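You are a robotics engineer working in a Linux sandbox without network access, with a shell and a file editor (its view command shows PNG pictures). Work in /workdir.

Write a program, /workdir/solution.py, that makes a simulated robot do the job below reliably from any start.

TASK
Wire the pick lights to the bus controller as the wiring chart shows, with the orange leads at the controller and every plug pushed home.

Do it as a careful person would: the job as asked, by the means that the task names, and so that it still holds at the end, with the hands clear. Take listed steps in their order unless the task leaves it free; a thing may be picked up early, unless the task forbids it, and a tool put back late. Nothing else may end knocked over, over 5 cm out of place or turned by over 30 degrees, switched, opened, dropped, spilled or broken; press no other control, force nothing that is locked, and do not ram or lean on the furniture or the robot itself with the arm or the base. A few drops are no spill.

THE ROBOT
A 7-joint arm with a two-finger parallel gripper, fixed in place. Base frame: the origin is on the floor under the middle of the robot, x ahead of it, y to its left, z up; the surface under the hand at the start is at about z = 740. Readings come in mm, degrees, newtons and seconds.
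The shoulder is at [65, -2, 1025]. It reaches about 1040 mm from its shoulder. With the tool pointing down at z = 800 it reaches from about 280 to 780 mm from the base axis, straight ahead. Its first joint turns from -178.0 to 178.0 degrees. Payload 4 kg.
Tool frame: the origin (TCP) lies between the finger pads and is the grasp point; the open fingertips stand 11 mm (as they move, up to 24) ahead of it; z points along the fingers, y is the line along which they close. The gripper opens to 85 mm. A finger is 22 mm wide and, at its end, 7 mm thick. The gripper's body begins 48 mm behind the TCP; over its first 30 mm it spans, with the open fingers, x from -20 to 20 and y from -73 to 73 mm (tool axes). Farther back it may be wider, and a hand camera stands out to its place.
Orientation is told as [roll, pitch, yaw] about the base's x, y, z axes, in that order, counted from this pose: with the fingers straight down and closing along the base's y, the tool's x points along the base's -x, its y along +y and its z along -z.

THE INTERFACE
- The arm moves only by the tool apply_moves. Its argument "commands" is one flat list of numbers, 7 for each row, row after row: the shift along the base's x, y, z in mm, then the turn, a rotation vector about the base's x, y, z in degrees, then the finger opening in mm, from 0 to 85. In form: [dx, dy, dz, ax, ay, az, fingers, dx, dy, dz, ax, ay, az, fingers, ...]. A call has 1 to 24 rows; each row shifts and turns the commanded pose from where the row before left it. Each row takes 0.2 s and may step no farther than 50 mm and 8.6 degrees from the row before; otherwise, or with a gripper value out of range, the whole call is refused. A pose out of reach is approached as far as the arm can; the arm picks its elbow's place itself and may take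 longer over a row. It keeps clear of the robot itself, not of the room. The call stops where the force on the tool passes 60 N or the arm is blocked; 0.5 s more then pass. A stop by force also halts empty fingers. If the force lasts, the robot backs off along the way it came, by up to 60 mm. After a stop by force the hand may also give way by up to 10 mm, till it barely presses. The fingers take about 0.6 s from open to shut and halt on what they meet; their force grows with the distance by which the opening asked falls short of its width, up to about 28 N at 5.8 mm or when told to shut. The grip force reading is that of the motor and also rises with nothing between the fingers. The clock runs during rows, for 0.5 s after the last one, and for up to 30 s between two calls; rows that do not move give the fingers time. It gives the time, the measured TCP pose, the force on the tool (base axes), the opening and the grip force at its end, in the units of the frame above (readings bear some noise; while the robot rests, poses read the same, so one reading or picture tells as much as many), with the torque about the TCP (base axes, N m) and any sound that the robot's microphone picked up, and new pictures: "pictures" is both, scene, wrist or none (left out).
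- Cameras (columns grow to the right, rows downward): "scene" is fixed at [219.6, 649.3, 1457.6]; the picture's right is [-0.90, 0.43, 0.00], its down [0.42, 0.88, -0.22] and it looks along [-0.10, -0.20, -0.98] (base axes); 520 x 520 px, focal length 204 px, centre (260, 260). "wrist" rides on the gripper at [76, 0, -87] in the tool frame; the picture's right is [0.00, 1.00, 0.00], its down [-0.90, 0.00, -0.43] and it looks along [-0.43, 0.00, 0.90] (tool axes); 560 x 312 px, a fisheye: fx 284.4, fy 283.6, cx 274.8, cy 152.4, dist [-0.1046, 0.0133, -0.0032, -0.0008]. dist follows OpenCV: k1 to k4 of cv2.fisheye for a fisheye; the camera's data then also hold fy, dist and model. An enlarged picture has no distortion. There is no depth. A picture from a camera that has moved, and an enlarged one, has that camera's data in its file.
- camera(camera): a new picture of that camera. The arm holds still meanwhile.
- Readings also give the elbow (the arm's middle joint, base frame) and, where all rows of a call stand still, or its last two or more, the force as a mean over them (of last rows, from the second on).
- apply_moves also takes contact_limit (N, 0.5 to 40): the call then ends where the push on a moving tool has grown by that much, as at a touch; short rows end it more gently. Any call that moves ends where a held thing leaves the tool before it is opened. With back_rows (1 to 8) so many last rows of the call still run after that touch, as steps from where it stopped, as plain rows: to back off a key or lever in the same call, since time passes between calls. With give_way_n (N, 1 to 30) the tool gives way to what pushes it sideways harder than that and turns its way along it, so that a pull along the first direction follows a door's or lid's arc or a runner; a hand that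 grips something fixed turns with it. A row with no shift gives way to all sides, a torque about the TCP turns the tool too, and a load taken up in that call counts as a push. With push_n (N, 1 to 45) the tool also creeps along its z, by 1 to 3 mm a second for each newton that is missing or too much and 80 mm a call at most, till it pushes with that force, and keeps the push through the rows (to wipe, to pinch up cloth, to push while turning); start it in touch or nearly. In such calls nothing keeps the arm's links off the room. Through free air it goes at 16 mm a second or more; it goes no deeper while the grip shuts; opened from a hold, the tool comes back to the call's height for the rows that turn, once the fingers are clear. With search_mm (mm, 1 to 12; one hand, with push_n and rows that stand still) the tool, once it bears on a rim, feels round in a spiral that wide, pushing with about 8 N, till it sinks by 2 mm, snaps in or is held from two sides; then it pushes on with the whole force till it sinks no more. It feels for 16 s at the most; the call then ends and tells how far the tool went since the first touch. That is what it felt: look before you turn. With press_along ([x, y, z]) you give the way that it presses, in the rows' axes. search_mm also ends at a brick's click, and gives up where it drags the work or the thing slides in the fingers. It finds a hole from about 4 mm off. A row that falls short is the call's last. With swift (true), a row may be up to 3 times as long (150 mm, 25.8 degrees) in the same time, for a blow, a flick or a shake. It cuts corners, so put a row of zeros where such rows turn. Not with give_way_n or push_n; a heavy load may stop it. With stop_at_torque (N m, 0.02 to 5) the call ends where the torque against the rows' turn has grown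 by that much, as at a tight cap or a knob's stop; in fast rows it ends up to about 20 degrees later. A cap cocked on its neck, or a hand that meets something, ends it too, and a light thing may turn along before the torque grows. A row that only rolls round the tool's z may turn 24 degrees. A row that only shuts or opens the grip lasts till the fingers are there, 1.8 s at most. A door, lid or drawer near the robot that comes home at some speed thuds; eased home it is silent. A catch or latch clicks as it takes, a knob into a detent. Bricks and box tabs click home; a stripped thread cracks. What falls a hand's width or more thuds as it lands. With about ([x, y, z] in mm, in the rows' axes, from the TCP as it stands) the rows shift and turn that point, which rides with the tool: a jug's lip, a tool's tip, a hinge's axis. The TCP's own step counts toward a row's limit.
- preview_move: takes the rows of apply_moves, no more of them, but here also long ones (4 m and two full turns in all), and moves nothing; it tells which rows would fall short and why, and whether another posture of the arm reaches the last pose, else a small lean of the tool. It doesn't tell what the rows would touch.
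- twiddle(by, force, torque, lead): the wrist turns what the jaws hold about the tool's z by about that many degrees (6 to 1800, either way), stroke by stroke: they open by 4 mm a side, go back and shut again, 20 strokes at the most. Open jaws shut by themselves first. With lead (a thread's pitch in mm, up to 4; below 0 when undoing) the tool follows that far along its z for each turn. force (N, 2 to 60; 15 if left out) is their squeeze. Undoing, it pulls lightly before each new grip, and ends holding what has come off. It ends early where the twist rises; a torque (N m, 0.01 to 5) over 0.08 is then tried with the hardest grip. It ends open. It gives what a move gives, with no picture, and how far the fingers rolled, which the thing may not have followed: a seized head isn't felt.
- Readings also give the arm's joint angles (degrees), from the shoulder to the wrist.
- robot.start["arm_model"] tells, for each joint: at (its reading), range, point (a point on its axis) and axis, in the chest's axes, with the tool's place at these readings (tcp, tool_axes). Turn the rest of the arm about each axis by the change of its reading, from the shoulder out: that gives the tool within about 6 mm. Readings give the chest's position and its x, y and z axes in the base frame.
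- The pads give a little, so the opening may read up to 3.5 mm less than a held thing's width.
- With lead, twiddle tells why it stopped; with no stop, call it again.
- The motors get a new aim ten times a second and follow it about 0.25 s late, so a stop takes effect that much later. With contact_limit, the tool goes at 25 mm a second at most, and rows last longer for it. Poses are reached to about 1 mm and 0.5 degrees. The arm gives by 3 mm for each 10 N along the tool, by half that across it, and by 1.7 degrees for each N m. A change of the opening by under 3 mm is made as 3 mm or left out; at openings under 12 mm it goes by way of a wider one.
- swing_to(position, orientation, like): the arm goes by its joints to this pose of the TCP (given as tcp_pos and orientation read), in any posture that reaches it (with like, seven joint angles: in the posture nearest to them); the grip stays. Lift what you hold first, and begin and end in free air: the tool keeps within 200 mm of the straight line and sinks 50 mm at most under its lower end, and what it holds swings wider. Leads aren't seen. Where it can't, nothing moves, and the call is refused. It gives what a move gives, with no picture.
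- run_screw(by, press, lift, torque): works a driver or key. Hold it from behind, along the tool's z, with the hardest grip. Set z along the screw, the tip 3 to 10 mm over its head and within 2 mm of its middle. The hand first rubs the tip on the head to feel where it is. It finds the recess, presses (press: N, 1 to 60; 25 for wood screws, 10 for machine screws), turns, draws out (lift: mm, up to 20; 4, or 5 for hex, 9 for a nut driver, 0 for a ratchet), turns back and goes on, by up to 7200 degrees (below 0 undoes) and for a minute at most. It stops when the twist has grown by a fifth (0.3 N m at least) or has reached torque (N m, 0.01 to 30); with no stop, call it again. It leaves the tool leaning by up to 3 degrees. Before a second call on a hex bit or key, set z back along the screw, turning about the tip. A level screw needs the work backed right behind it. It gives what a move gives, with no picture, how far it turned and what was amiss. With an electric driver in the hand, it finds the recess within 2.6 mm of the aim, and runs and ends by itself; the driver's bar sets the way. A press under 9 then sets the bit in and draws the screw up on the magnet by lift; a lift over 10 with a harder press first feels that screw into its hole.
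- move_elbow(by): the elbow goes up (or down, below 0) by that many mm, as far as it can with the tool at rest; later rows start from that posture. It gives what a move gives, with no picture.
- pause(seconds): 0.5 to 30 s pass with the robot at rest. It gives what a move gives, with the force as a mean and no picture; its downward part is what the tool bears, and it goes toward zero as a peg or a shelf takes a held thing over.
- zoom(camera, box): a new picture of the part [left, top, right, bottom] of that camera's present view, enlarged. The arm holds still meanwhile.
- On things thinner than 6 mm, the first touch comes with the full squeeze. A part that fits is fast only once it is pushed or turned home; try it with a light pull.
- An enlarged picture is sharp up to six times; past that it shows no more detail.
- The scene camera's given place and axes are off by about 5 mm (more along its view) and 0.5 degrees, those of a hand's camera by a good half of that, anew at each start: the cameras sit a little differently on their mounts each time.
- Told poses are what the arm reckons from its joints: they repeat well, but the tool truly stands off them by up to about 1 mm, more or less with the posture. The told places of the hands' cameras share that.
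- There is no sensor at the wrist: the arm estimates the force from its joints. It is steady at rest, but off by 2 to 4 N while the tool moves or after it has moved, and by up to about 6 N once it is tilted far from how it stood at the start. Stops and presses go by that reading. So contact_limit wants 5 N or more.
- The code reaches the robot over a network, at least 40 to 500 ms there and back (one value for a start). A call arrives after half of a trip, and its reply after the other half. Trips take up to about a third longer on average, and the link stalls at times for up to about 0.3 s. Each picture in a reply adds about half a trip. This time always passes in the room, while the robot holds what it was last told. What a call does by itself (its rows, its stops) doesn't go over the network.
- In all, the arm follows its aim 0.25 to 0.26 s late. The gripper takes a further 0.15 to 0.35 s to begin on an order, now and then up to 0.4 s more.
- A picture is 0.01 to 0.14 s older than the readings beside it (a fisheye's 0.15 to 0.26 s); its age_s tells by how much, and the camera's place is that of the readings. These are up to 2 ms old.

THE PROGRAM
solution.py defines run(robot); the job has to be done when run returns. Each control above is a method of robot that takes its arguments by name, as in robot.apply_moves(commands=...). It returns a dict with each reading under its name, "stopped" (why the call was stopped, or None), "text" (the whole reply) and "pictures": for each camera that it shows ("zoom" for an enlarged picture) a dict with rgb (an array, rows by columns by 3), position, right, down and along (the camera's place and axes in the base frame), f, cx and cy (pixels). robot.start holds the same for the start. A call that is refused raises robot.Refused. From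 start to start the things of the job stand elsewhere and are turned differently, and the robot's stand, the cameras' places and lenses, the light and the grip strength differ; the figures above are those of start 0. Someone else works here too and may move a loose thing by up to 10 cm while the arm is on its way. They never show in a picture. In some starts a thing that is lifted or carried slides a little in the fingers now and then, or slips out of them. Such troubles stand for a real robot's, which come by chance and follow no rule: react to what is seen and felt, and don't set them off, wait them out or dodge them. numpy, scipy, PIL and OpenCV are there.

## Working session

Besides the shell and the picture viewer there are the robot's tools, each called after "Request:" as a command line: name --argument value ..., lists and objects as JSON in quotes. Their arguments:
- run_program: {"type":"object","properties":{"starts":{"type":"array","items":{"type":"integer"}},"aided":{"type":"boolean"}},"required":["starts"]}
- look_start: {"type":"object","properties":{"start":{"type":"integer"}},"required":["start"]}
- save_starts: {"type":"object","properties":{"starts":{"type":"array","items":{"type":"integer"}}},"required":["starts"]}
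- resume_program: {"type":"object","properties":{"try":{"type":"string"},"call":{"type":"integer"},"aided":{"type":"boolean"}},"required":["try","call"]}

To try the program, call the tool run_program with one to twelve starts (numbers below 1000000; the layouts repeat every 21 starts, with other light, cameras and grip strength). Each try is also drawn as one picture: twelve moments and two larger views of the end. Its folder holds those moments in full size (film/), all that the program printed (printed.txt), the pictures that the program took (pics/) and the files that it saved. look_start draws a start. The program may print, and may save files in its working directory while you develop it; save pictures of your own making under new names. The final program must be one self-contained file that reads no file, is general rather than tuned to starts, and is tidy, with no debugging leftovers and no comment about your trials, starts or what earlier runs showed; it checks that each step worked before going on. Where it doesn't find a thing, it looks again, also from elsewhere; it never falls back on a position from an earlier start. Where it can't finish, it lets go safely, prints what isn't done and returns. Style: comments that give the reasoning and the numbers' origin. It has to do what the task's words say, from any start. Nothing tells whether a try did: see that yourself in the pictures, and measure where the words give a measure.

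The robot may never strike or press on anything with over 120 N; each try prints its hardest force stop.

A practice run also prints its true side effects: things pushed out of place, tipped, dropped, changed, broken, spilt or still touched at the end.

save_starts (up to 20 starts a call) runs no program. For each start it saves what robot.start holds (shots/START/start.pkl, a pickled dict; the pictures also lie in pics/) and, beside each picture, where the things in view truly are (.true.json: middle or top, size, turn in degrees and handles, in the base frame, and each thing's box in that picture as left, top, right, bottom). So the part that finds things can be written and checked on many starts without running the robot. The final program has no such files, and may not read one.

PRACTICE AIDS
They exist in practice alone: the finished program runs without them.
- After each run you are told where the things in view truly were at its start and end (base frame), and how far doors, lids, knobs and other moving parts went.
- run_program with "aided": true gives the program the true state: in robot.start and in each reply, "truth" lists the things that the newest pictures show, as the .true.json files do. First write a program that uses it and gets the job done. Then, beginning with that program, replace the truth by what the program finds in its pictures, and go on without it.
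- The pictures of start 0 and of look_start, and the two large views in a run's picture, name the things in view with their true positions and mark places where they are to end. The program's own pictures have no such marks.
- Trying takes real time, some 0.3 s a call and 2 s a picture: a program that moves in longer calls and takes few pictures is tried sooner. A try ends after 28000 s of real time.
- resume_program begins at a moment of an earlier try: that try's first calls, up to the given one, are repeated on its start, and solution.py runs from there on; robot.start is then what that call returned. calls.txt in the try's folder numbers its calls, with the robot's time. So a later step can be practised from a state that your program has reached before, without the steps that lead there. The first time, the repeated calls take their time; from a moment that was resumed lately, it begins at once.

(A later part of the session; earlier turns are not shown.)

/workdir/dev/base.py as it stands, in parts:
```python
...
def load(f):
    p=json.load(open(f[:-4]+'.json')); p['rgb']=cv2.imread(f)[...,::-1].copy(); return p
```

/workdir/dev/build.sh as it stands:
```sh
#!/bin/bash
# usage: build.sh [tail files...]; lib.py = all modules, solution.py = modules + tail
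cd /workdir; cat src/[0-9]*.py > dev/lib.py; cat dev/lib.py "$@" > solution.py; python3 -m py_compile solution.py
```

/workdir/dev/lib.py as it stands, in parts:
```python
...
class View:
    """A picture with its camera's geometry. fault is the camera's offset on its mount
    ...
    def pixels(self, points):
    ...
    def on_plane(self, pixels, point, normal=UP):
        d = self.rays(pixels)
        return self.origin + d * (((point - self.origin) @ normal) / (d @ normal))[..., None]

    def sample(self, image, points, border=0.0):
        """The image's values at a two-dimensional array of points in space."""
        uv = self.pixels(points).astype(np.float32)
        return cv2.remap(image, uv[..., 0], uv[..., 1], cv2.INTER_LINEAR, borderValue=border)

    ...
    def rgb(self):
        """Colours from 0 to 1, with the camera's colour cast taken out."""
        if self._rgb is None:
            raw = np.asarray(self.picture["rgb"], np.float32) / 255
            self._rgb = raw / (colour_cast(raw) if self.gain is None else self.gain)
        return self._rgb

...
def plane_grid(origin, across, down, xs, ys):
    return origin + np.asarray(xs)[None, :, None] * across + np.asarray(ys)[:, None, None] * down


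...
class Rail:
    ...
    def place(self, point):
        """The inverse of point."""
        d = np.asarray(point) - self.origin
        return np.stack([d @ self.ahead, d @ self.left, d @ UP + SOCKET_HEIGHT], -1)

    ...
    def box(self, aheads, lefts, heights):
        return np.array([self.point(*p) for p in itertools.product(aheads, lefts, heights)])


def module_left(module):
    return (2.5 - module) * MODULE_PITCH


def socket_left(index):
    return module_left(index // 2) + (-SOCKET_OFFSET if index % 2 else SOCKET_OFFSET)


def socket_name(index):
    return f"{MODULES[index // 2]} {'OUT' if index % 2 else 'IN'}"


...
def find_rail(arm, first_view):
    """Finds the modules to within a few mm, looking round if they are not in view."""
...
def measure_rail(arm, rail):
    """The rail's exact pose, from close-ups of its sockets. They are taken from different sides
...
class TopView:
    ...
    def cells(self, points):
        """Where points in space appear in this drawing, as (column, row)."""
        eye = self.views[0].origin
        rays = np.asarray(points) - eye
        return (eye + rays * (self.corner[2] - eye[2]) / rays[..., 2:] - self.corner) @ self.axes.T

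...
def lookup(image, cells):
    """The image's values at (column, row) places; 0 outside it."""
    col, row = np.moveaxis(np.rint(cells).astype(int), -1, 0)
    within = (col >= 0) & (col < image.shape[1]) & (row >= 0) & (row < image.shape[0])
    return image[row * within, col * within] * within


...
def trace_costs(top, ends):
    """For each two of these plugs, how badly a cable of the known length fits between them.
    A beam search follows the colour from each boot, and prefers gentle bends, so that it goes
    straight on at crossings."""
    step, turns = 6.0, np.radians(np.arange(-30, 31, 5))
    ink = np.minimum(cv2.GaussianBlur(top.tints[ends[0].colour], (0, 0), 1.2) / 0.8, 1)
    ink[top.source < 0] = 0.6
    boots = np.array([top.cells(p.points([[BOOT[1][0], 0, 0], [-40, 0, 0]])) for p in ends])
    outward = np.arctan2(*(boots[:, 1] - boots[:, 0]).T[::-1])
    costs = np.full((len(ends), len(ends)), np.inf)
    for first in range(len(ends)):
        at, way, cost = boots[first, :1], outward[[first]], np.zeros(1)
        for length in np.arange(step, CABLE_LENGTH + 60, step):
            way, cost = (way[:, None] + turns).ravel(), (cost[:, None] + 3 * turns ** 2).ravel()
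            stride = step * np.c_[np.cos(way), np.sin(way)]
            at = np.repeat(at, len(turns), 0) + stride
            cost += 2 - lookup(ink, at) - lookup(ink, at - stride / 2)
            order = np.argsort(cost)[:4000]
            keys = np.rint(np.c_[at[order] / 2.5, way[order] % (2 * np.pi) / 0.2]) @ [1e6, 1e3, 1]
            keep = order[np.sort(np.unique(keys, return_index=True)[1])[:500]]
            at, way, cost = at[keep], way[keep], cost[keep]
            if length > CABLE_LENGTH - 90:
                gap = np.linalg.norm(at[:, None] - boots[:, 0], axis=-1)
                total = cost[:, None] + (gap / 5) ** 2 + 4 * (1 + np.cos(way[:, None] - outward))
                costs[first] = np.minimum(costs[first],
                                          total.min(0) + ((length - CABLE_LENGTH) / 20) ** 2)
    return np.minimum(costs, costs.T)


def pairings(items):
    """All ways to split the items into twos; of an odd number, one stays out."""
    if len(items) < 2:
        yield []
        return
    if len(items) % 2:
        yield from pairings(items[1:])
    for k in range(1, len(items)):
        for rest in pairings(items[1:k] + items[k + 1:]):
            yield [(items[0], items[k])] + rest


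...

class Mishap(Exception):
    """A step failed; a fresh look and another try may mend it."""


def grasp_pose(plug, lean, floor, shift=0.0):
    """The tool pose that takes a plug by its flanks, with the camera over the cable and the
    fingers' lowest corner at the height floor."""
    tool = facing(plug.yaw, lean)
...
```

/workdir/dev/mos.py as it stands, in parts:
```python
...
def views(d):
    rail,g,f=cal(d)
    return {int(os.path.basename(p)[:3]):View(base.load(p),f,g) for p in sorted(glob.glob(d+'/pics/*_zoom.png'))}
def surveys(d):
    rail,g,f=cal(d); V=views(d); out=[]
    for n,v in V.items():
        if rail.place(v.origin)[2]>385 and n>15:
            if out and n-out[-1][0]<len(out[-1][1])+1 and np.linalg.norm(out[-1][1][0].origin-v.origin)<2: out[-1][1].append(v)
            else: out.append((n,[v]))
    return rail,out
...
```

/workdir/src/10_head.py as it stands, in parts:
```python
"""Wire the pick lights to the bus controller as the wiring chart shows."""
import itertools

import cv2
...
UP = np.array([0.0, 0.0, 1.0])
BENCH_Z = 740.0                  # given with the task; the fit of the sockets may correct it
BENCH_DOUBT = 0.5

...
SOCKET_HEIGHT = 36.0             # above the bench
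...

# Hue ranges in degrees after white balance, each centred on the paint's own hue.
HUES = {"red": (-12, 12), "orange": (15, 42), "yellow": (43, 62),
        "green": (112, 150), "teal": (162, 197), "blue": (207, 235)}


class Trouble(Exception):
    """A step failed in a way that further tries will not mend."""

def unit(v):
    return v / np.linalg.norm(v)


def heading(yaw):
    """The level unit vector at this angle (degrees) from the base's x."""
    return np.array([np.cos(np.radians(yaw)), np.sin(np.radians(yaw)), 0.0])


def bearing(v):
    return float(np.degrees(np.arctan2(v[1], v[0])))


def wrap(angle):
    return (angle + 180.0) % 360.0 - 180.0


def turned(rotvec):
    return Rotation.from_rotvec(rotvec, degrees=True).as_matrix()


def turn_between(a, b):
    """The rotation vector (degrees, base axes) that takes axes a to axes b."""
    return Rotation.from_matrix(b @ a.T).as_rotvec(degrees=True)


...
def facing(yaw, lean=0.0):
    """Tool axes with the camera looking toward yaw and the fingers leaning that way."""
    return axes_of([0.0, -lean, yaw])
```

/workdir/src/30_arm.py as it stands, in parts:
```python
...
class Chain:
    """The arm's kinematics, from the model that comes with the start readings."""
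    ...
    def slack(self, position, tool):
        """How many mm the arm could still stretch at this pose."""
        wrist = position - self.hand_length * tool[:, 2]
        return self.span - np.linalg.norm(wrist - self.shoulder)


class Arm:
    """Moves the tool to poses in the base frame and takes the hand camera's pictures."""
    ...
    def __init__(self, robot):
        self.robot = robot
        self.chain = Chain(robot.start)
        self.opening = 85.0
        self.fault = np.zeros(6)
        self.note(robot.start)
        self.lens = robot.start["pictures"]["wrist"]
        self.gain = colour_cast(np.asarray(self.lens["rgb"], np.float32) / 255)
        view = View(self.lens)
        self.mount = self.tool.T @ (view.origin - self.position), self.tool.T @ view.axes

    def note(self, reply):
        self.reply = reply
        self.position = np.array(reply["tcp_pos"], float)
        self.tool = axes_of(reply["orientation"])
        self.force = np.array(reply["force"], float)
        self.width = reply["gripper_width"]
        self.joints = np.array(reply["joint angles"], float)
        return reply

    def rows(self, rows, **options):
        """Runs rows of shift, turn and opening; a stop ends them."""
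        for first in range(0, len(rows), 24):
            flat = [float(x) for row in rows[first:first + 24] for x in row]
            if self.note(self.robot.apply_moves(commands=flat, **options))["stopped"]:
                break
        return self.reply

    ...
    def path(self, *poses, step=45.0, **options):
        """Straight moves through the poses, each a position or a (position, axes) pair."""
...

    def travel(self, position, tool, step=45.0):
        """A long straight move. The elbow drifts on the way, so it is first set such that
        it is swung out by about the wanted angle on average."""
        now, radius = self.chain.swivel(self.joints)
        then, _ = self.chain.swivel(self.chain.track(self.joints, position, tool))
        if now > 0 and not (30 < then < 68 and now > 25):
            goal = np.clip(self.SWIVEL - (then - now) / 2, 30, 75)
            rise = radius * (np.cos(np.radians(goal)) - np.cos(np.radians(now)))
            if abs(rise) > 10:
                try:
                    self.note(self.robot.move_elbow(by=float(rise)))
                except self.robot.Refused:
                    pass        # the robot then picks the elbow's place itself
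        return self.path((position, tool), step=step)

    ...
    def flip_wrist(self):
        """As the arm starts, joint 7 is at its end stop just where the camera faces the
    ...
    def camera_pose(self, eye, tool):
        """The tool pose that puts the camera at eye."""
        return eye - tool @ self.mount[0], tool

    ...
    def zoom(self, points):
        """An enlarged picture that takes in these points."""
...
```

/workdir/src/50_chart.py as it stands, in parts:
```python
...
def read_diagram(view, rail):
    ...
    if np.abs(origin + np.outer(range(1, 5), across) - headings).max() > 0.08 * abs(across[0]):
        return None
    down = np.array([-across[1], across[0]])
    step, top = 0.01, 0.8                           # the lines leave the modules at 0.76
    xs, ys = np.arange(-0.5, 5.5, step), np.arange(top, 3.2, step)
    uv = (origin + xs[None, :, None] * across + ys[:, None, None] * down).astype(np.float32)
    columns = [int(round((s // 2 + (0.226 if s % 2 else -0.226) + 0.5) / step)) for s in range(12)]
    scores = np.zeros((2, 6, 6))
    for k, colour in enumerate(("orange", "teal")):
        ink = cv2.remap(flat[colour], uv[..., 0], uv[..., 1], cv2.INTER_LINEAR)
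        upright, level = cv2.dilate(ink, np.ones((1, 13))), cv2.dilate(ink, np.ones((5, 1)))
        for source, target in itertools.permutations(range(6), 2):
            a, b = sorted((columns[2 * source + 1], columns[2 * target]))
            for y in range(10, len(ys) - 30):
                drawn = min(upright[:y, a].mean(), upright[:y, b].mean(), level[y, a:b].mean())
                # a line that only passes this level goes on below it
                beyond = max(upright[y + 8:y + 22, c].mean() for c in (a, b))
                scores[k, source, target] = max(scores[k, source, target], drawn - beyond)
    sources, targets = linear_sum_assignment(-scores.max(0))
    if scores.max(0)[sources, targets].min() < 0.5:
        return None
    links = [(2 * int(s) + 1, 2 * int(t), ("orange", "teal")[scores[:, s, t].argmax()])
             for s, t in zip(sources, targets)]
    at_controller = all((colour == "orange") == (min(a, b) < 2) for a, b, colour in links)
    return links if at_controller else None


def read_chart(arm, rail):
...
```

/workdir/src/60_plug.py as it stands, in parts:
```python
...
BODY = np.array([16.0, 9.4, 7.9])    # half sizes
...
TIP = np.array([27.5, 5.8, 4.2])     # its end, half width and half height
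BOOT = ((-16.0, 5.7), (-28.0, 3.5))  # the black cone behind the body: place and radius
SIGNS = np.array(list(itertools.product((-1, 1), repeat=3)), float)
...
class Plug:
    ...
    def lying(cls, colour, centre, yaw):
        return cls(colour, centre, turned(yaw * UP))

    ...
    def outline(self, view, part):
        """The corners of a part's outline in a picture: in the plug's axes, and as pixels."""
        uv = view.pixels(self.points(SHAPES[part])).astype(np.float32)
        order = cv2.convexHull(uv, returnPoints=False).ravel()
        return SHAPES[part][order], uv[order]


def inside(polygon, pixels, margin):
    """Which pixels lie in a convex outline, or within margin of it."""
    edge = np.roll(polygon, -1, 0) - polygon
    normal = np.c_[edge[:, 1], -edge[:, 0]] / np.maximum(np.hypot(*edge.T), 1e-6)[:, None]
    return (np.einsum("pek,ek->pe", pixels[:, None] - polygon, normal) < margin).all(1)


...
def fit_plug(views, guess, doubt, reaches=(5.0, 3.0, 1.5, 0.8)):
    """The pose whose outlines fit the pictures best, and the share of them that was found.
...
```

View /workdir/v/a.png

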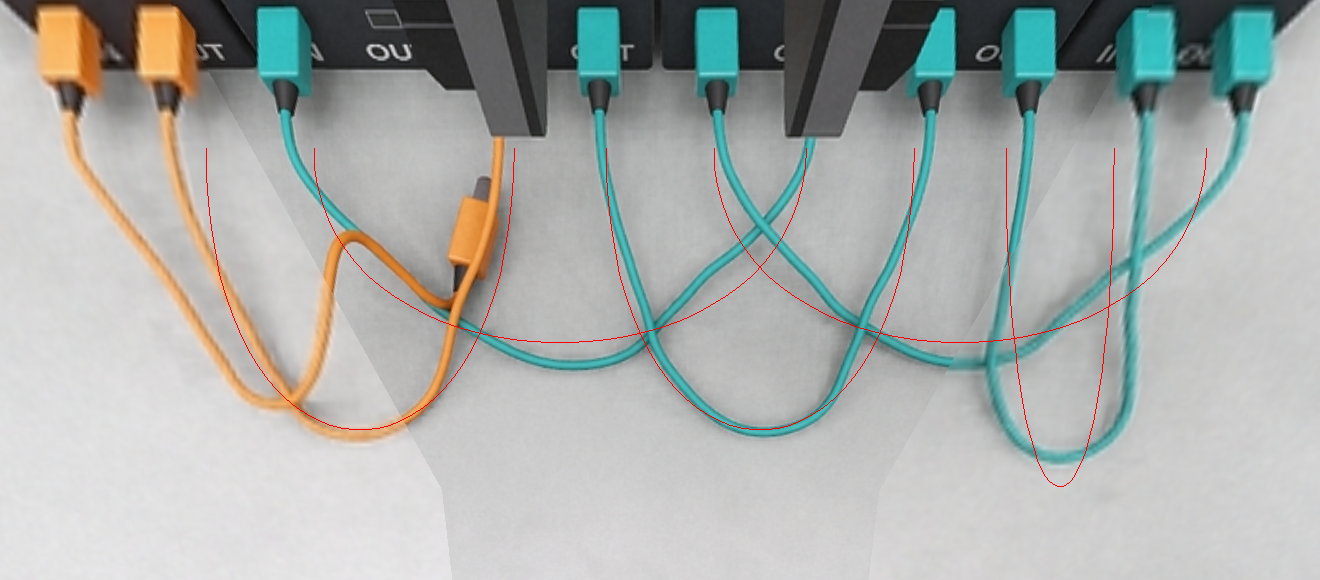

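```bash
cd /workdir && python3 - <<'E'
p='src/10_head.py'; s=open(p).read()
s=s.replace('''# Hue ranges in degrees after white balance, each centred on the paint's own hue.
HUES = {"red": (-12, 12), "orange": (15, 42), "yellow": (43, 62),
        "green": (112, 150), "teal": (162, 197), "blue": (207, 235)}
''','''# Hue ranges in degrees after white balance, each centred on the paint's own hue. Orange
# reaches into yellow, as it turns that way when a picture is overexposed.
HUES = {"red": (-12, 12), "orange": (14, 58), "yellow": (43, 62),
        "green": (112, 150), "teal": (162, 197), "blue": (207, 235)}
LEAD_COLOURS = ("orange", "teal")
''').replace("import itertools\n","import functools\nimport itertools\n")
s=s.replace('''

def unit(v):''','''

class Mishap(Exception):
    """A step failed; a fresh look and another try may mend it."""


def unit(v):''')
open(p,'w').write(s)
p='src/50_chart.py'; s=open(p).read()
s=s.replace('enumerate(("orange", "teal"))','enumerate(LEAD_COLOURS)').replace('("orange", "teal")[scores','LEAD_COLOURS[scores')
open(p,'w').write(s)
p='src/30_arm.py'; s=open(p).read()
s=s.replace("""        self.fault = np.zeros(6)
""","""        self.fault = np.zeros(6)
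        self.sounds = ""
""")
s=s.replace("""        self.reply = reply
""","""        self.reply = reply
        self.sounds += "".join(line for line in reply["text"].splitlines() if "heard" in line)
""")
s=s.replace('''    def rows(self, rows, **options):''','''    def heard(self, sound):
        """Whether there was such a sound since this was last asked."""
        there = sound in self.sounds
        self.sounds = self.sounds.replace(sound, "")
        return there

    def off(self, position, tool=None):
        """How far the tool is from a pose, with a degree counted as a mm."""
        turn = 0 if tool is None else np.linalg.norm(turn_between(self.tool, tool))
        return max(np.linalg.norm(self.position - position), turn)

    def rows(self, rows, **options):''')
s=s.replace("def travel(self, position, tool, step=45.0):","def travel(self, position, tool, **options):").replace("self.path((position, tool), step=step)","self.path((position, tool), **options)")
s+='''
    def look_down(self, point, yaw, height, half, back=0.0):
        """An enlarged picture of the bench for half mm round a point, from as nearly above it
        as the arm reaches."""
        inward = heading(bearing(self.chain.shoulder - point))
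        for nearer, lean in ((0, -5), (0, 5), (40, 5), (70, 10), (110, 18), (150, 26), (220, 35)):
            eye = point + height * UP - back * heading(yaw) + nearer * inward
            pose = self.camera_pose(eye - 4 * max(lean - 2, 0) * heading(yaw), facing(yaw, lean))
            if self.chain.slack(*pose) > 20:
                break
        self.travel(*pose)
        return self.zoom([point + side * half * heading(yaw + 90) for side in (-1, 1)])
'''
open(p,'w').write(s)
E
cat > src/70_survey.py <<'E'


# ---------------------------------------------------------------- the leads on the bench

CABLE_LENGTH = 355.0     # from boot to boot
CABLE_RADIUS = 2.25
COILED_GAP = 66.0        # an untouched lead lies in a U, its plugs side by side so far apart


def seated_plug(rail, socket, colour):
    return Plug.lying(colour, rail.socket(socket) - BODY[0] * rail.ahead, rail.yaw)


class TopView:
    """A picture from above, drawn onto the level of the lying plugs at 1 pixel to the mm.
    The modules and the plugs that are in them are blanked out."""

    SIZE = 720

    def __init__(self, view, rail, seated):
        self.view, self.rail = view, rail
        self.axes = np.array([-rail.left, -rail.ahead])
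        self.middle = view.on_plane(np.array(view.rgb.shape[1::-1]) / 2, rail.point(0, 0, BODY[2]))
        self.corner = self.middle - self.SIZE / 2 * self.axes.sum(0)
        grid = plane_grid(self.corner, *self.axes, np.arange(self.SIZE), np.arange(self.SIZE))
        uv = view.pixels(grid).astype(np.float32)
        self.seen = cv2.remap(np.ones(view.rgb.shape[:2], np.float32), uv, None, cv2.INTER_NEAREST)
        self.tints = {colour: cv2.remap(view.tint(colour), uv, None, cv2.INTER_LINEAR)
                      for colour in (*LEAD_COLOURS, "black")}
        for tint in self.tints.values():
            self.paint(tint, rail.box([0, 150], [-297, 297], [0, 100]), 0)
            for socket, colour in seated.items():
                self.paint(tint, seated_plug(rail, socket, colour).points(SIGNS * (BODY + 1.5)), 0)

    def cells(self, points):
        """Where points in space appear in this drawing, as (column, row)."""
        eye = self.view.origin
        rays = np.asarray(points) - eye
        return (eye + rays * (self.corner[2] - eye[2]) / rays[..., 2:] - self.corner) @ self.axes.T

    def point(self, cell):
        return self.corner + np.asarray(cell) @ self.axes

    def paint(self, image, corners, value):
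        cv2.fillConvexPoly(image, cv2.convexHull(np.int32(np.rint(self.cells(corners)))), value)


def lookup(image, cells):
    """The image's values at (column, row) places; 0 outside it."""
    col, row = np.moveaxis(np.rint(cells).astype(int), -1, 0)
    within = (col >= 0) & (col < image.shape[1]) & (row >= 0) & (row < image.shape[0])
    return image[row * within, col * within] * within


def find_plugs(top, colour):
    """The loose plugs of a colour, as (plug, sureness). A plug is a thick patch of the colour,
    with a black boot at one end and a bare tip at the other."""
    tint, black = top.tints[colour], top.tints["black"]
    depth = cv2.distanceTransform(np.uint8(tint > 0.5), cv2.DIST_L2, 3)
    seeds = 2.0 * np.argwhere(depth[::2, ::2] >= 4)[:, ::-1]
    if not len(seeds):
        return []
    yaws = np.arange(0, 360, 10.0)
    frames = np.array([[top.axes @ heading(yaw), top.axes @ heading(yaw + 90)] for yaw in yaws])

    def cover(image, xs, ys):
        local = np.array(list(itertools.product(xs, ys)), float)
        return lookup(image, seeds[:, None, None] + local @ frames).mean(-1)

    body = cover(tint, range(-14, 15, 4), (-7, -3, 3, 7))
    score = (2 * body - 1) * (0.5 + 0.4 * cover(black, (-20, -22, -24, -26), (-2, 0, 2))
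                              + 0.1 * cover(tint, (-32, -36, -40), (0,))
                              - 0.2 * cover(tint, (21, 25), (-4, 0, 4))
                              - 0.1 * cover(tint, (-21, -25), (-8, 8)))
    score[body < 0.7] = 0
    found = []
    while score.max() > 0.3:
        seed, turn = np.unravel_index(score.argmax(), score.shape)
        guess = Plug.lying(colour, top.point(seeds[seed]), yaws[turn])
        plug, share = fit_plug([top.view], guess, (5, 5, 0.5, 3, 3, 12), (4.0, 2.5, 1.5))
        found.append((plug, score.max() * share))
        local = (top.point(seeds) - guess.centre) @ guess.axes
        score[(np.abs(local[:, 0]) < 24) & (np.abs(local[:, 1]) < 15)] = 0
    return distinct(found)


def distinct(found):
    """The sightings by falling sureness, without those that lie where a surer one does."""
    kept = []
    for plug, sureness in sorted(found, key=lambda item: -item[1]):
        offsets = [np.abs((plug.centre - other.centre) @ other.axes) for other, _ in kept]
        if sureness > 0.2 and not any(d[0] < 26 and d[1] < 14 for d in offsets):
            kept.append((plug, sureness))
    return kept


def follow_cable(top, plug, limit):
    """Follows the colour from a plug's boot by a beam search that prefers gentle bends, and so
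    goes straight on at crossings. After each step it yields the length so far and the likely
    paths (in cells) with their last directions and their costs, the best first."""
    step, turns = 6.0, np.radians(np.arange(-30, 31, 5))
    ink = np.minimum(cv2.GaussianBlur(top.tints[plug.colour], (0, 0), 1.2) / 0.8, 1)
    ink[top.seen == 0] = 0.6
    start, way = cable_exit(top, plug)
    paths, way, cost = start[None, None], np.array([way]), np.zeros(1)
    for length in np.arange(step, limit, step):
        way, cost = (way[:, None] + turns).ravel(), (cost[:, None] + 3 * turns ** 2).ravel()
        stride = step * np.c_[np.cos(way), np.sin(way)]
        at = np.repeat(paths[:, -1], len(turns), 0) + stride
        cost += 2 - lookup(ink, at) - lookup(ink, at - stride / 2)
        order = np.argsort(cost)[:3000]
        keys = np.rint(np.c_[at[order] / 2.5, way[order] % (2 * np.pi) / 0.2]) @ [1e6, 1e3, 1]
        keep = order[np.sort(np.unique(keys, return_index=True)[1])[:400]]
        paths = np.concatenate([paths[keep // len(turns)], at[keep, None]], 1)
        way, cost = way[keep], cost[keep]
        yield length, paths, way, cost


def cable_exit(top, plug):
    """The cell where the cable leaves the boot, and its direction there."""
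    start, further = top.cells(plug.points([[BOOT[1][0], 0, 0], [BOOT[1][0] - 10, 0, 0]]))
    return start, np.arctan2(*(further - start)[::-1])


def trace_costs(top, ends):
    """For each two of these plugs, how badly a cable of the known length fits between them."""
    starts, outward = map(np.array, zip(*(cable_exit(top, plug) for plug in ends)))
    shown = lookup(top.seen, starts) > 0
    costs = np.full((len(ends), len(ends)), np.inf)
    for first in np.flatnonzero(shown) if shown.sum() > 1 else ():
        for length, paths, way, cost in follow_cable(top, ends[first], CABLE_LENGTH + 50):
            if length > CABLE_LENGTH - 90:
                gap = np.linalg.norm(paths[:, -1:] - starts, axis=-1)
                total = cost[:, None] + (gap / 5) ** 2 + 4 * (1 + np.cos(way[:, None] - outward))
                costs[first] = np.minimum(costs[first],
                                          total.min(0) + ((length - CABLE_LENGTH) / 20) ** 2)
    costs[:, ~shown] = np.inf
    return np.minimum(costs, costs.T)


def pairings(items):
    """All ways to split the items into twos; of an odd number, one stays out."""
    if len(items) < 2:
        yield []
        return
    if len(items) % 2:
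        yield from pairings(items[1:])
    for k in range(1, len(items)):
        for rest in pairings(items[1:k] + items[k + 1:]):
            yield [(items[0], items[k])] + rest


def rank_pairings(tops, ends, earlier):
    """The ways in which these plugs may share cables, as (cost, pairs of indices), the likeliest
    first. Beside the traced cable it counts if two plugs still lie in their U, or where an
    earlier pair lay."""
    costs = np.minimum(np.min([trace_costs(top, ends) for top in tops], 0), 30.0)
    for (i, a), (j, b) in itertools.combinations(enumerate(ends), 2):
        along, across, _ = (b.centre - a.centre) @ a.axes
        odd = np.array([along / 10, (abs(across) - COILED_GAP) / 6, wrap(a.yaw - b.yaw) / 12])
        moved = min((np.linalg.norm([a.centre - p.centre, b.centre - q.centre])
                     for pair in earlier for p, q in (pair, pair[::-1])), default=np.inf)
        costs[i, j] -= 10 * np.exp(-odd @ odd / 2) + 10 * np.exp(-moved / 25)
    return sorted((sum(costs[pair] for pair in way), way)
                  for way in pairings(list(range(len(ends)))))


def strays(view, plug, rear, front, side):
    """How many square mm of other leads show round a plug, in a patch of its own level."""
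    grid = plane_grid(plug.centre, heading(plug.yaw), heading(plug.yaw + 90),
                      np.arange(rear, front + 1.0), np.arange(-side, side + 1.0))
    ink = np.max([view.sample(view.tint(colour), grid) for colour in LEAD_COLOURS], 0) > 0.7
    margin = 2 * view.focal[0] / np.linalg.norm(plug.centre - view.origin)
    return int((~inside(plug.outline(view, "body")[1], view.pixels(grid[ink]), margin)).sum())


def is_covered(view, plug):
    """Whether a cable runs where it would end up between the fingers. It would wrap round a
    finger there, and could pull its own plug out when the hand leaves."""
    return strays(view, plug, -23, 19, 17) > 10
E
cat > src/75_order.py <<'E'


# ---------------------------------------------------------------- the order of work

@functools.lru_cache(None)
def seated_curve(first, second):
    """Where a lead will hang between two sockets, plugs included, as (ahead, left) points: a
    rod that turns through 180 degrees, with as much of that in its middle as gives the span."""
    right, left = sorted((socket_left(first), socket_left(second)))
    u = (np.arange(60) + 0.5) / 60
    way = np.pi * u - np.arange(-0.6, 1.2, 0.02)[:, None] * np.sin(2 * np.pi * u)
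    curves = np.cumsum(np.stack([-np.cos(way), np.sin(way)], -1), 1) * CABLE_LENGTH / 60
    curve = curves[np.abs(curves[:, -1, 1] - (left - right)).argmin()] + [-44, right]
    stub = np.c_[np.arange(0, -44, -6), np.zeros(8)]
    return np.r_[stub + [0, right], curve, stub[::-1] + [0, left]]


def cover_cost(link, places):
    """How much a seated lead will be in the way of plugs that still lie at these places."""
    curve = np.float32(seated_curve(*link))
    depths = np.array([cv2.pointPolygonTest(curve, (float(a), float(b)), True) for a, b in places])
    stubs = np.linalg.norm(curve[[3, -4], None] - places, axis=-1).min(0)
    return np.sum(np.exp(-(depths / 30) ** 4) + 0.15 * (depths > 0) + 2 * np.exp(-(stubs / 50) ** 4))


def plan_order(rail, leads, links, awkward):
    """The plug and the socket to begin with. leads are pairs of loose plugs, links the open
    connections; awkward says how hard each plug is to take just now.

    A seated lead hangs over the bench, so the whole order is chosen such that few plugs are
    covered before their turn, and no lead is dragged far. The left plug goes to the left
    socket, which keeps the cable free of loops."""
    leads = [sorted(lead, key=lambda plug: -rail.place(plug.centre)[1]) for lead in leads]
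    places = np.array([[rail.place(plug.centre)[:2] for plug in lead] for lead in leads])
    sockets = [tuple(sorted(link[:2])) for link in links]
    cover = [[cover_cost(pair, lead) for lead in places] for pair in sockets]

    def opening_move(i, k):
        """The cost of the better end to begin with, and that end. Its cable must not come to
        lie across the other plug."""
        costs = []
        for end, outward in ((0, 1), (1, -1)):
            ahead, left = places[i, 1 - end]
            aside = outward * (socket_left(sockets[k][end]) - left)
            drag = np.hypot(aside, ahead + 44)
            costs.append(np.clip((45 - aside) / 25, 0, 2) + (drag / 330) ** 4
                         + 0.1 * np.clip(1 + ahead / 120, 0, 1))
        return costs

    @functools.lru_cache(None)
    def rest(open_leads, open_links):
        return min((cost + min(ends) for cost, ends, _, _ in choices(open_leads, open_links)),
                   default=0.0)

    def choices(open_leads, open_links):
        for i, k in itertools.product(open_leads, open_links):
            if leads[i][0].colour == links[k][2]:
                others = open_leads - {i}
                yield (sum(cover[k][j] for j in others) + rest(others, open_links - {k}),
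                       opening_move(i, k), i, k)

    options = [(cost + ends[end] + 0.7 * awkward(leads[i][end]) + 0.3 * awkward(leads[i][1 - end]),
                i, k, end)
               for cost, ends, i, k in choices(frozenset(range(len(leads))),
                                               frozenset(range(len(links))))
               for end in (0, 1)]
    _, i, k, end = min(options)
    return leads[i][end], sockets[k][end]
E
cat > src/80_hand.py <<'E'


# ---------------------------------------------------------------- room for the hand

FINGERTIP = 24.0         # how far the nearly shut fingers' ends stand ahead of the TCP
FINGER_HALF_WIDTH = 11.0
PICK_OPENING = 28.0      # 4.5 mm of play on either side of a plug
HOVER = 75.0             # the hand looks at a plug from so far back along the fingers
CARRY_HEIGHT = 70.0      # of a carried plug: over the seated ones, whose tops are at 44


def block(xs, ys, zs, spacing):
    """Points that fill a box and its mirror image in y."""
    ticks = [np.linspace(a, b, int((b - a) / spacing) + 2) for a, b in (xs, ys, zs)]
    points = np.array(list(itertools.product(*ticks)))
    return np.r_[points, points * [1, -1, 1]]


# The hand in the tool's axes: finger ends, finger joints, links, body, wrist and camera.
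HAND = np.concatenate([
    block((-11, 11), (PICK_OPENING / 2, PICK_OPENING / 2 + 7), (5, FINGERTIP), 7),
    block((-11, 11), (PICK_OPENING / 2, PICK_OPENING / 2 + 14), (-14, 5), 8),
    block((-20, 20), (PICK_OPENING / 2, PICK_OPENING / 2 + 30), (-48, -14), 15),
    block((-20, 20), (0, 70), (-78, -44), 25),
    block((-45, 45), (0, 45), (-200, -78), 45),
    block((55, 97), (0, 25), (-110, -80), 25)])


def grasp_pose(point, yaw, lean, floor):
    """The tool pose whose fingers stand on either side of a point, with their lowest corner at
    the height floor."""
    tool = facing(yaw, lean)
    ends = np.r_[point[:2], floor + FINGER_HALF_WIDTH * abs(tool[2, 0])]
    return ends - FINGERTIP * tool[:, 2], tool


def has_room(rail, pose, plugs):
    """Whether the hand can come to a pose along its fingers without touching the modules (100
    high), their buttons (112), the duct and the chart behind them, or one of these plugs."""
    position, tool = pose
    points = np.concatenate([position + (HAND - [0, 0, back]) @ tool.T for back in (0, 35, HOVER)])
    ahead, left, height = rail.place(points).T
    over_rail = np.abs(left) < 303 + 90 * (ahead > 35)
    if np.any(over_rail & (ahead > -3) & (height < 104 + 18 * (ahead > 10))) or ahead.max() > 130:
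        return False
    low = points[height < 60]
    return not any(np.all(np.abs((low - plug.centre) @ plug.axes) < [28, *(BODY[1:] + 1.5)], 1).any()
                   for plug in plugs if np.linalg.norm(plug.centre - position) < 150)


def choose_lean(chain, rail, plug, others, socket=None):
    """The least lean at which the hand can take a plug, and reach the socket with it, or None.
    It needs 12 degrees to clear the modules; past 36 its camera comes too near the bench."""
    if abs(wrap(plug.yaw - rail.yaw)) > 105:
        return None
    for spare, lean in itertools.product((35, 12), range(12, 37, 4)):
        poses = [grasp_pose(plug.centre, plug.yaw, lean, plug.centre[2] - 6)]
        if socket is not None:
            seat = seated_plug(rail, socket, plug.colour).centre
            poses.append(grasp_pose(seat, rail.yaw, lean, seat[2] - 6))
        if min(chain.slack(*pose) for pose in poses) > spare and has_room(rail, poses[0], others):
            return lean
    return None


def plan_shift(chain, top, plug, others, by_body):
    """How to bring a plug to where it can be taken: the tool poses at which to grip its lead
    and to let go. Held by the cable, the plug trails behind like a cart; held by the body it
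    can also be turned."""
    rail = top.rail
    *_, (_, paths, _, _) = follow_cable(top, plug, 190)
    cable = top.point(paths[0])
    clutter = np.uint8(np.maximum(*(top.tints[c] for c in LEAD_COLOURS)) > 0.6)
    top.paint(clutter, plug.points(SIGNS * (BODY + 2.5)), 0)
    cv2.polylines(clutter, [np.int32(np.rint(paths[0]))], False, 0, 10)
    for other in others:
        top.paint(clutter, other.points(SIGNS * [28, *BODY[1:]]), 1)
    clearance = cv2.distanceTransform(1 - clutter, cv2.DIST_L2, 3)

    def room(points):
        return lookup(clearance, top.cells(points)).min()

    moves = []                  # grip, its yaw, where it goes, its turn, the plug afterwards, cost
    if by_body:
        turn = np.clip(wrap(rail.yaw - plug.yaw), -100, 100)
        for way, far in itertools.product(range(0, 360, 30), (25, 50, 85, 120)):
            goal = plug.centre + far * heading(way)
            moves.append((plug.centre, plug.yaw, goal, turn, goal, 0.0))
    for k in range(2, len(cable) - 1, 2):
        grip, yaw = cable[k], bearing(cable[k - 1] - cable[k + 1])
        rod = plug.centre - grip
        cramped = 2 * max(26 - room(cable[k - 1:k + 2]), 0) + 100 * (lookup(top.tints[plug.colour], paths[0][k]) < 0.4)
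        for aside, far in itertools.product(range(-60, 61, 20), (40, 60, 85, 115)):
            goal = grip - far * heading(bearing(rod) + aside)
            trailing = unit(plug.centre - goal) * np.linalg.norm(rod)
            moves.append((grip, yaw, goal, wrap(bearing(trailing) - bearing(rod)), goal + trailing,
                          cramped + 0.3 * k + 0.04 * abs(aside)))
    ranked = []
    for grip, yaw, goal, turn, centre, cost in moves:
        after = Plug.lying(plug.colour, centre, plug.yaw + turn)
        ahead, left, _ = rail.place([grip, goal, centre]).T
        if ahead[2] > -BENCH_DEPTH + 55 and ahead[0] > -BENCH_DEPTH and abs(left[2]) < 480 \
                and np.linalg.norm(goal[:2]) > 300:
            cost += (0.06 * np.linalg.norm(goal - grip) + 0.1 * abs(wrap(after.yaw - rail.yaw))
                     - min(room(after.points([[-20, 0, 0], [0, 0, 0], [15, 0, 0]])), 42)
                     - 0.5 * min(room(np.linspace(grip, goal, 12)), 16))
            ranked.append((cost, grip, yaw, goal, turn, after))
    ranked.sort(key=lambda move: move[0])
    for strict in (True, False):
        for _, grip, yaw, goal, turn, after in ranked[:120]:
            if strict and choose_lean(chain, rail, after, others) is None:
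                continue
            if abs(wrap(yaw + turn / 2 - rail.yaw)) > 90:
                yaw += 180
            floor = rail.bench + (2.0 if grip is plug.centre else 0.5)
            for lean in (0, 12, 24, 32, -12):
                start = grasp_pose(grip, yaw, lean, floor)
                end = grasp_pose(goal, yaw + turn, lean, floor + 4)
                if min(chain.slack(*start), chain.slack(*end)) > 12 \
                        and has_room(rail, start, others) and has_room(rail, end, others):
                    return start, end
    return None
E
cat > src/90_job.py <<'E'


# ---------------------------------------------------------------- the job

class Job:
    def __init__(self, arm, rail, links):
        self.arm, self.rail, self.links = arm, rail, links
        self.seated = {}        # socket: colour of the plug in it
        self.loose = []         # the plugs on the bench, as last seen
        self.pairs = []         # the plugs that share a cable, as last seen
        self.failures = []      # places where a plug could not be taken
        self.shifts = 0         # made since a plug last went in
        self.held = None        # the plug between the fingers, in the tool's axes

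    # -- looking

    def open_sockets(self, colour):
        return [s for *ends, c in self.links for s in ends if c == colour and s not in self.seated]

    def half_done(self):
        """The connections with one plug in, as (full socket, empty socket, colour)."""
        return [(*sorted((a, b), key=lambda s: s not in self.seated), colour)
                for a, b, colour in self.links if (a in self.seated) != (b in self.seated)]

    def others(self, plug):
        seated = [seated_plug(self.rail, *entry) for entry in self.seated.items()]
        return seated + [p for p in self.loose if np.linalg.norm((p.centre - plug.centre)[:2]) > 12]

    def survey(self, spread):
        """Finds the loose plugs from three places above the bench, moved along it by spread.
        Gives the pictures, or None if plugs are missing."""
        arm, rail = self.arm, self.rail
        stations = np.array([270.0, 0.0, -270.0]) + spread
        known = [rail.place(plug.centre)[1] for plug in self.loose]
        wanted = {min(stations, key=lambda s: abs(s - left)) for left in known}
        side = np.sign(rail.place(arm.position)[1])
        tops, found = [], {colour: [] for colour in LEAD_COLOURS}
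        for left in sorted(stations, key=lambda s: (s not in wanted, -side * s)):
            view = arm.look_down(rail.point(-150, left, 0), rail.yaw, 380, 280, back=50)
            tops.append(TopView(view, rail, self.seated))
            for colour in LEAD_COLOURS:
                for plug, sureness in find_plugs(tops[-1], colour):
                    steep = unit(view.origin - plug.centre)[2]
                    if rail.place(plug.centre)[0] > -BENCH_DEPTH - 60:
                        found[colour] = distinct(found[colour] + [(plug, sureness * steep ** 2)])
            wanted.discard(left)
            if not wanted and all(sum(sureness > 0.5 for _, sureness in found[c])
                                  >= len(self.open_sockets(c)) for c in LEAD_COLOURS):
                break
        self.loose = [plug for c in LEAD_COLOURS for plug, _ in found[c][:len(self.open_sockets(c))]]
        return tops if len(self.loose) == 12 - len(self.seated) else None

    def next_step(self, tops):
        """The plug to take next, and its socket."""
        rail, leads, mates, pairs = self.rail, [], [], []
        for colour in LEAD_COLOURS:
            waiting = [link for link in self.half_done() if link[2] == colour]
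            ends = [seated_plug(rail, full, colour) for full, _, _ in waiting]
            ends += [plug for plug in self.loose if plug.colour == colour]
            if not ends:
                continue
            ranked = [entry for entry in rank_pairings(tops, ends, self.pairs)
                      if all(j >= len(waiting) for _, j in entry[1])]
            for i, j in ranked[0][1]:
                pairs.append((ends[i], ends[j]))
                if i < len(waiting):
                    mates.append((ends[j], waiting[i][1]))
                else:
                    leads.append((ends[i], ends[j]))
        self.pairs = pairs
        if mates:
            return mates[0]

        @functools.lru_cache(None)
        def awkward(plug):
            view = max((top.view for top in tops), key=lambda v: unit(v.origin - plug.centre)[2])
            return (is_covered(view, plug) or self.failed_at(plug)
                    or choose_lean(self.arm.chain, rail, plug, self.others(plug)) is None)

        links = [link for link in self.links if link[0] not in self.seated]
        return plan_order(rail, leads, links, awkward)

    def failed_at(self, plug):
        return any(np.linalg.norm((plug.centre - place)[:2]) < 10 for place in self.failures)

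    def find_again(self, plug):
        """A close picture from above, and the plug as it shows there."""
        view = self.arm.look_down(plug.centre, self.rail.yaw, 250, 150)
        top = TopView(view, self.rail, self.seated)
        for found, _ in find_plugs(top, plug.colour):
            if np.linalg.norm(found.centre - plug.centre) < 15:
                return top, found
        raise Mishap("the plug is no longer where it was seen")

    def gaps(self, sockets):
        """For each socket, how far its plug stands out from home, or None if it is empty."""
        arm, rail, gaps = self.arm, self.rail, {}
        colours = {socket: colour for *ends, colour in self.links for socket in ends}
        for group in sorted({socket // 4 for socket in sockets}):
            middle = module_left(2 * group + 0.5)
            arm.travel(*arm.camera_pose(rail.point(-150, middle, 230), facing(rail.yaw, 5)))
            view = arm.zoom(rail.box([-50, 0], [middle - 95, middle + 95], [SOCKET_HEIGHT]))
            for socket in (s for s in sockets if s // 4 == group):
                home = seated_plug(rail, socket, colours[socket])
                plug, share = fit_plug([view], home.moved(np.r_[-2.0, np.zeros(5)]),
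                                       (5, 0.7, 0.3, 1, 1.5, 1.5))
                off = (plug.centre - home.centre) @ home.axes
                gaps[socket] = -off[0] if share > 0.5 and abs(off[1]) < 2.5 else None
        return gaps

    def inspect(self, sockets):
        """Looks at sockets that should hold a plug, and pushes home any plug that stands out.
        The latch takes about 4.5 mm before home. Tells whether all was well."""
        colours = {socket: colour for *ends, colour in self.links for socket in ends}
        gaps = self.gaps(sockets)
        for socket, gap in gaps.items():
            self.seated.pop(socket, None)
            if gap is not None:
                self.seated[socket] = colours[socket]
                if gap > 2.2:
                    self.push_from_behind(socket, gap)
        return all(gap is not None and gap <= 2.2 for gap in gaps.values())

    # -- moves

    def approach(self, position, tool):
        """Comes to the hovering place before a grasp pose, from above."""
        hover = position - HOVER * tool[:, 2]
        above = np.r_[hover[:2], max(hover[2], self.rail.bench + 150)]
        self.arm.opening = PICK_OPENING
        self.arm.travel(above, tool)
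        self.arm.path((hover, tool))
        if self.arm.off(hover, tool) > 6:
            raise Mishap("the arm did not reach the place")

    def lower_and_grip(self, position, tool):
        arm = self.arm
        arm.path((position - 45 * tool[:, 2], tool), position - 24 * tool[:, 2], step=25)
        arm.path((position, tool), step=5, contact_limit=9)
        if arm.off(position) > 4:
            raise Mishap("the fingers came down on something")
        arm.grip(0)

    def let_go(self):
        """Opens the fingers and draws them back, slowly enough to stop at a snagged cable."""
        arm = self.arm
        self.held = None
        if arm.opening < PICK_OPENING:
            arm.grip(PICK_OPENING)
        rise = self.rail.bench + 135 - arm.position[2]
        if rise > 0:
            arm.path(arm.position + rise * arm.tool[:, 2] / arm.tool[2, 2], step=20)

    def shift_lead(self, top, plug, by_body):
        plan = plan_shift(self.arm.chain, top, plug, self.others(plug), by_body)
        if plan is None:
            return False
        start, end = plan
        self.shifts += 1
        self.approach(*start)
        self.lower_and_grip(*start)
        if self.arm.width > 1:
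            self.arm.path(start[0] + 6 * UP, (end[0] + 2 * UP, end[1]), end, step=5, contact_limit=9)
        self.let_go()
        return True

    def pick(self, top, plug, lean, forced):
        """Takes a plug from the bench by its flanks."""
        arm, rail = self.arm, self.rail
        self.approach(*grasp_pose(plug.centre, plug.yaw, lean, rail.bench + 2))
        view = arm.zoom(plug.points(SIGNS * [50, 50, 0]))
        plug, share = locate([view, top.view], plug)
        if share < 0.5:
            raise Mishap("the plug is no longer where it was seen")
        if is_covered(view, plug) and not forced:
            raise Mishap("a cable lies over the plug")
        # A cable lying beside the plug is 4.5 mm thick: the fingers then stop above it.
        floor = rail.bench + (2.0 if strays(view, plug, -16, 16, 25) < 10 else 5.5)
        self.lower_and_grip(*grasp_pose(plug.centre, plug.yaw, lean, max(floor, plug.centre[2] - 6)))
        if abs(arm.width - 2 * BODY[1]) > 1.5:
            raise Mishap(f"the fingers shut to {arm.width:.1f} mm, which is not a plug's width")
        # The flat pads centre the plug and square it; only its pitch stays as it was.
        forward = unit(arm.tool.T @ plug.axes[:, 0] * [1, 0, 1])
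        self.held = Plug(plug.colour, (plug.centre - arm.position) @ arm.tool * [1, 0, 1],
                         np.c_[forward, [0, 1, 0], np.cross(forward, [0, 1, 0])])

    def in_hand(self):
        arm, held = self.arm, self.held
        return Plug(held.colour, arm.position + arm.tool @ held.centre, arm.tool @ held.axes)

    def pose_for(self, centre, axes=None):
        """The tool pose that puts the held plug there: with these axes, or else square to the face."""
        tool = (turned(self.rail.yaw * UP) if axes is None else axes) @ self.held.axes.T
        return centre - tool @ self.held.centre, tool

    def check_hold(self):
        if abs(self.arm.width - 2 * BODY[1]) > 3:
            self.held = None
            raise Mishap("the plug slipped out of the fingers")

    def measure_hold(self):
        """Finds the held plug in a picture. Between the pads it can only slide and pitch."""
        arm, guess = self.arm, self.in_hand()
        view = arm.zoom(guess.points(SIGNS * [38, 22, 10]))
        plug, share = fit_plug([view], guess, (4, 1, 3, 1, 10, 1))
        if share < 0.45:
            raise Mishap("the plug was not seen between the fingers")
        self.held = Plug(plug.colour, (plug.centre - arm.position) @ arm.tool, arm.tool.T @ plug.axes)

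    def carry(self, socket):
        """Brings the held plug in front of a socket, with its tip 12 mm from the face. It is
        first drawn back a little, from under any cable that crosses its tip."""
        arm, rail, plug = self.arm, self.rail, self.in_hand()
        drawn = plug.centre + 5 * UP - 14 * heading(plug.yaw)
        ahead, left, _ = rail.place(drawn)
        lifted = rail.point(min(ahead, -60), left, CARRY_HEIGHT)
        arm.path(self.pose_for(drawn, plug.axes), self.pose_for(lifted, plug.axes), step=15)
        self.check_hold()
        arm.travel(*self.pose_for(rail.point(-65, socket_left(socket), CARRY_HEIGHT)), step=20)
        self.check_hold()
        before = rail.socket(socket) - (TIP[0] + 12) * rail.ahead
        arm.path(self.pose_for(before + 25 * UP), self.pose_for(before), step=12)
        self.check_hold()

    def press(self, travel):
        """Goes so far toward the face, and on by steps till the latch snaps or nothing gives.
        The latch takes about 25 N, and the arm gives by about 0.55 mm for each newton."""
        arm = self.arm
        arm.heard("snap")
        for push in (travel + 6, 4, 4, 4):
            count = int(push / 3.5) + 1
            arm.rows([arm.row(push / count * self.rail.ahead)] * count + [arm.row()])
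            if arm.heard("snap"):
                return True
            if self.held is not None and self.rail.place(self.in_hand().centre)[0] < -BODY[0] - 9:
                break
        return False

    def insert(self, socket):
        """Pushes the held plug into the socket in front of it. Tells whether it latched."""
        arm, rail = self.arm, self.rail
        home = seated_plug(rail, socket, self.held.colour)
        for _ in range(3):
            self.measure_hold()
            arm.path(self.pose_for(home.centre - 16 * rail.ahead), step=8)
            self.check_hold()
            latched = self.press(16)
            if latched or rail.place(self.in_hand().centre)[0] > -BODY[0] - 9:
                return latched
            arm.path(arm.position - 22 * rail.ahead, step=8)        # it met the rim
            self.check_hold()
        raise Mishap("the plug did not enter the socket")

    def push_from_behind(self, socket, gap):
        """Where friction is too weak to latch a plug: with the fingers shut on the boot, their
        edges bear on the back of the body."""
        arm, rail = self.arm, self.rail
        boot = rail.socket(socket) - (gap + 2 * BODY[0] + FINGER_HALF_WIDTH + 2) * rail.ahead
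        poses = [grasp_pose(boot, rail.yaw, lean, boot[2] - 8) for lean in (5, 12, 20, 30)]
        pose = next((pose for pose in poses if arm.chain.slack(*pose) > 30), poses[-1])
        self.approach(*pose)
        self.lower_and_grip(*pose)
        self.press(gap + 2)
        self.let_go()

    def set_down(self, place):
        """Lays a held plug on the bench again, so that it does not fall."""
        ahead, left, _ = self.rail.place(place)
        spot = self.rail.point(min(ahead, -70), left, BODY[2] + 3)
        self.arm.path(self.pose_for(self.in_hand().centre - 25 * self.rail.ahead + 20 * UP),
                      self.pose_for(spot + (CARRY_HEIGHT - 10) * UP), step=20)
        self.arm.path(self.pose_for(spot), step=5, contact_limit=8)

    def plug_in(self, plug, socket):
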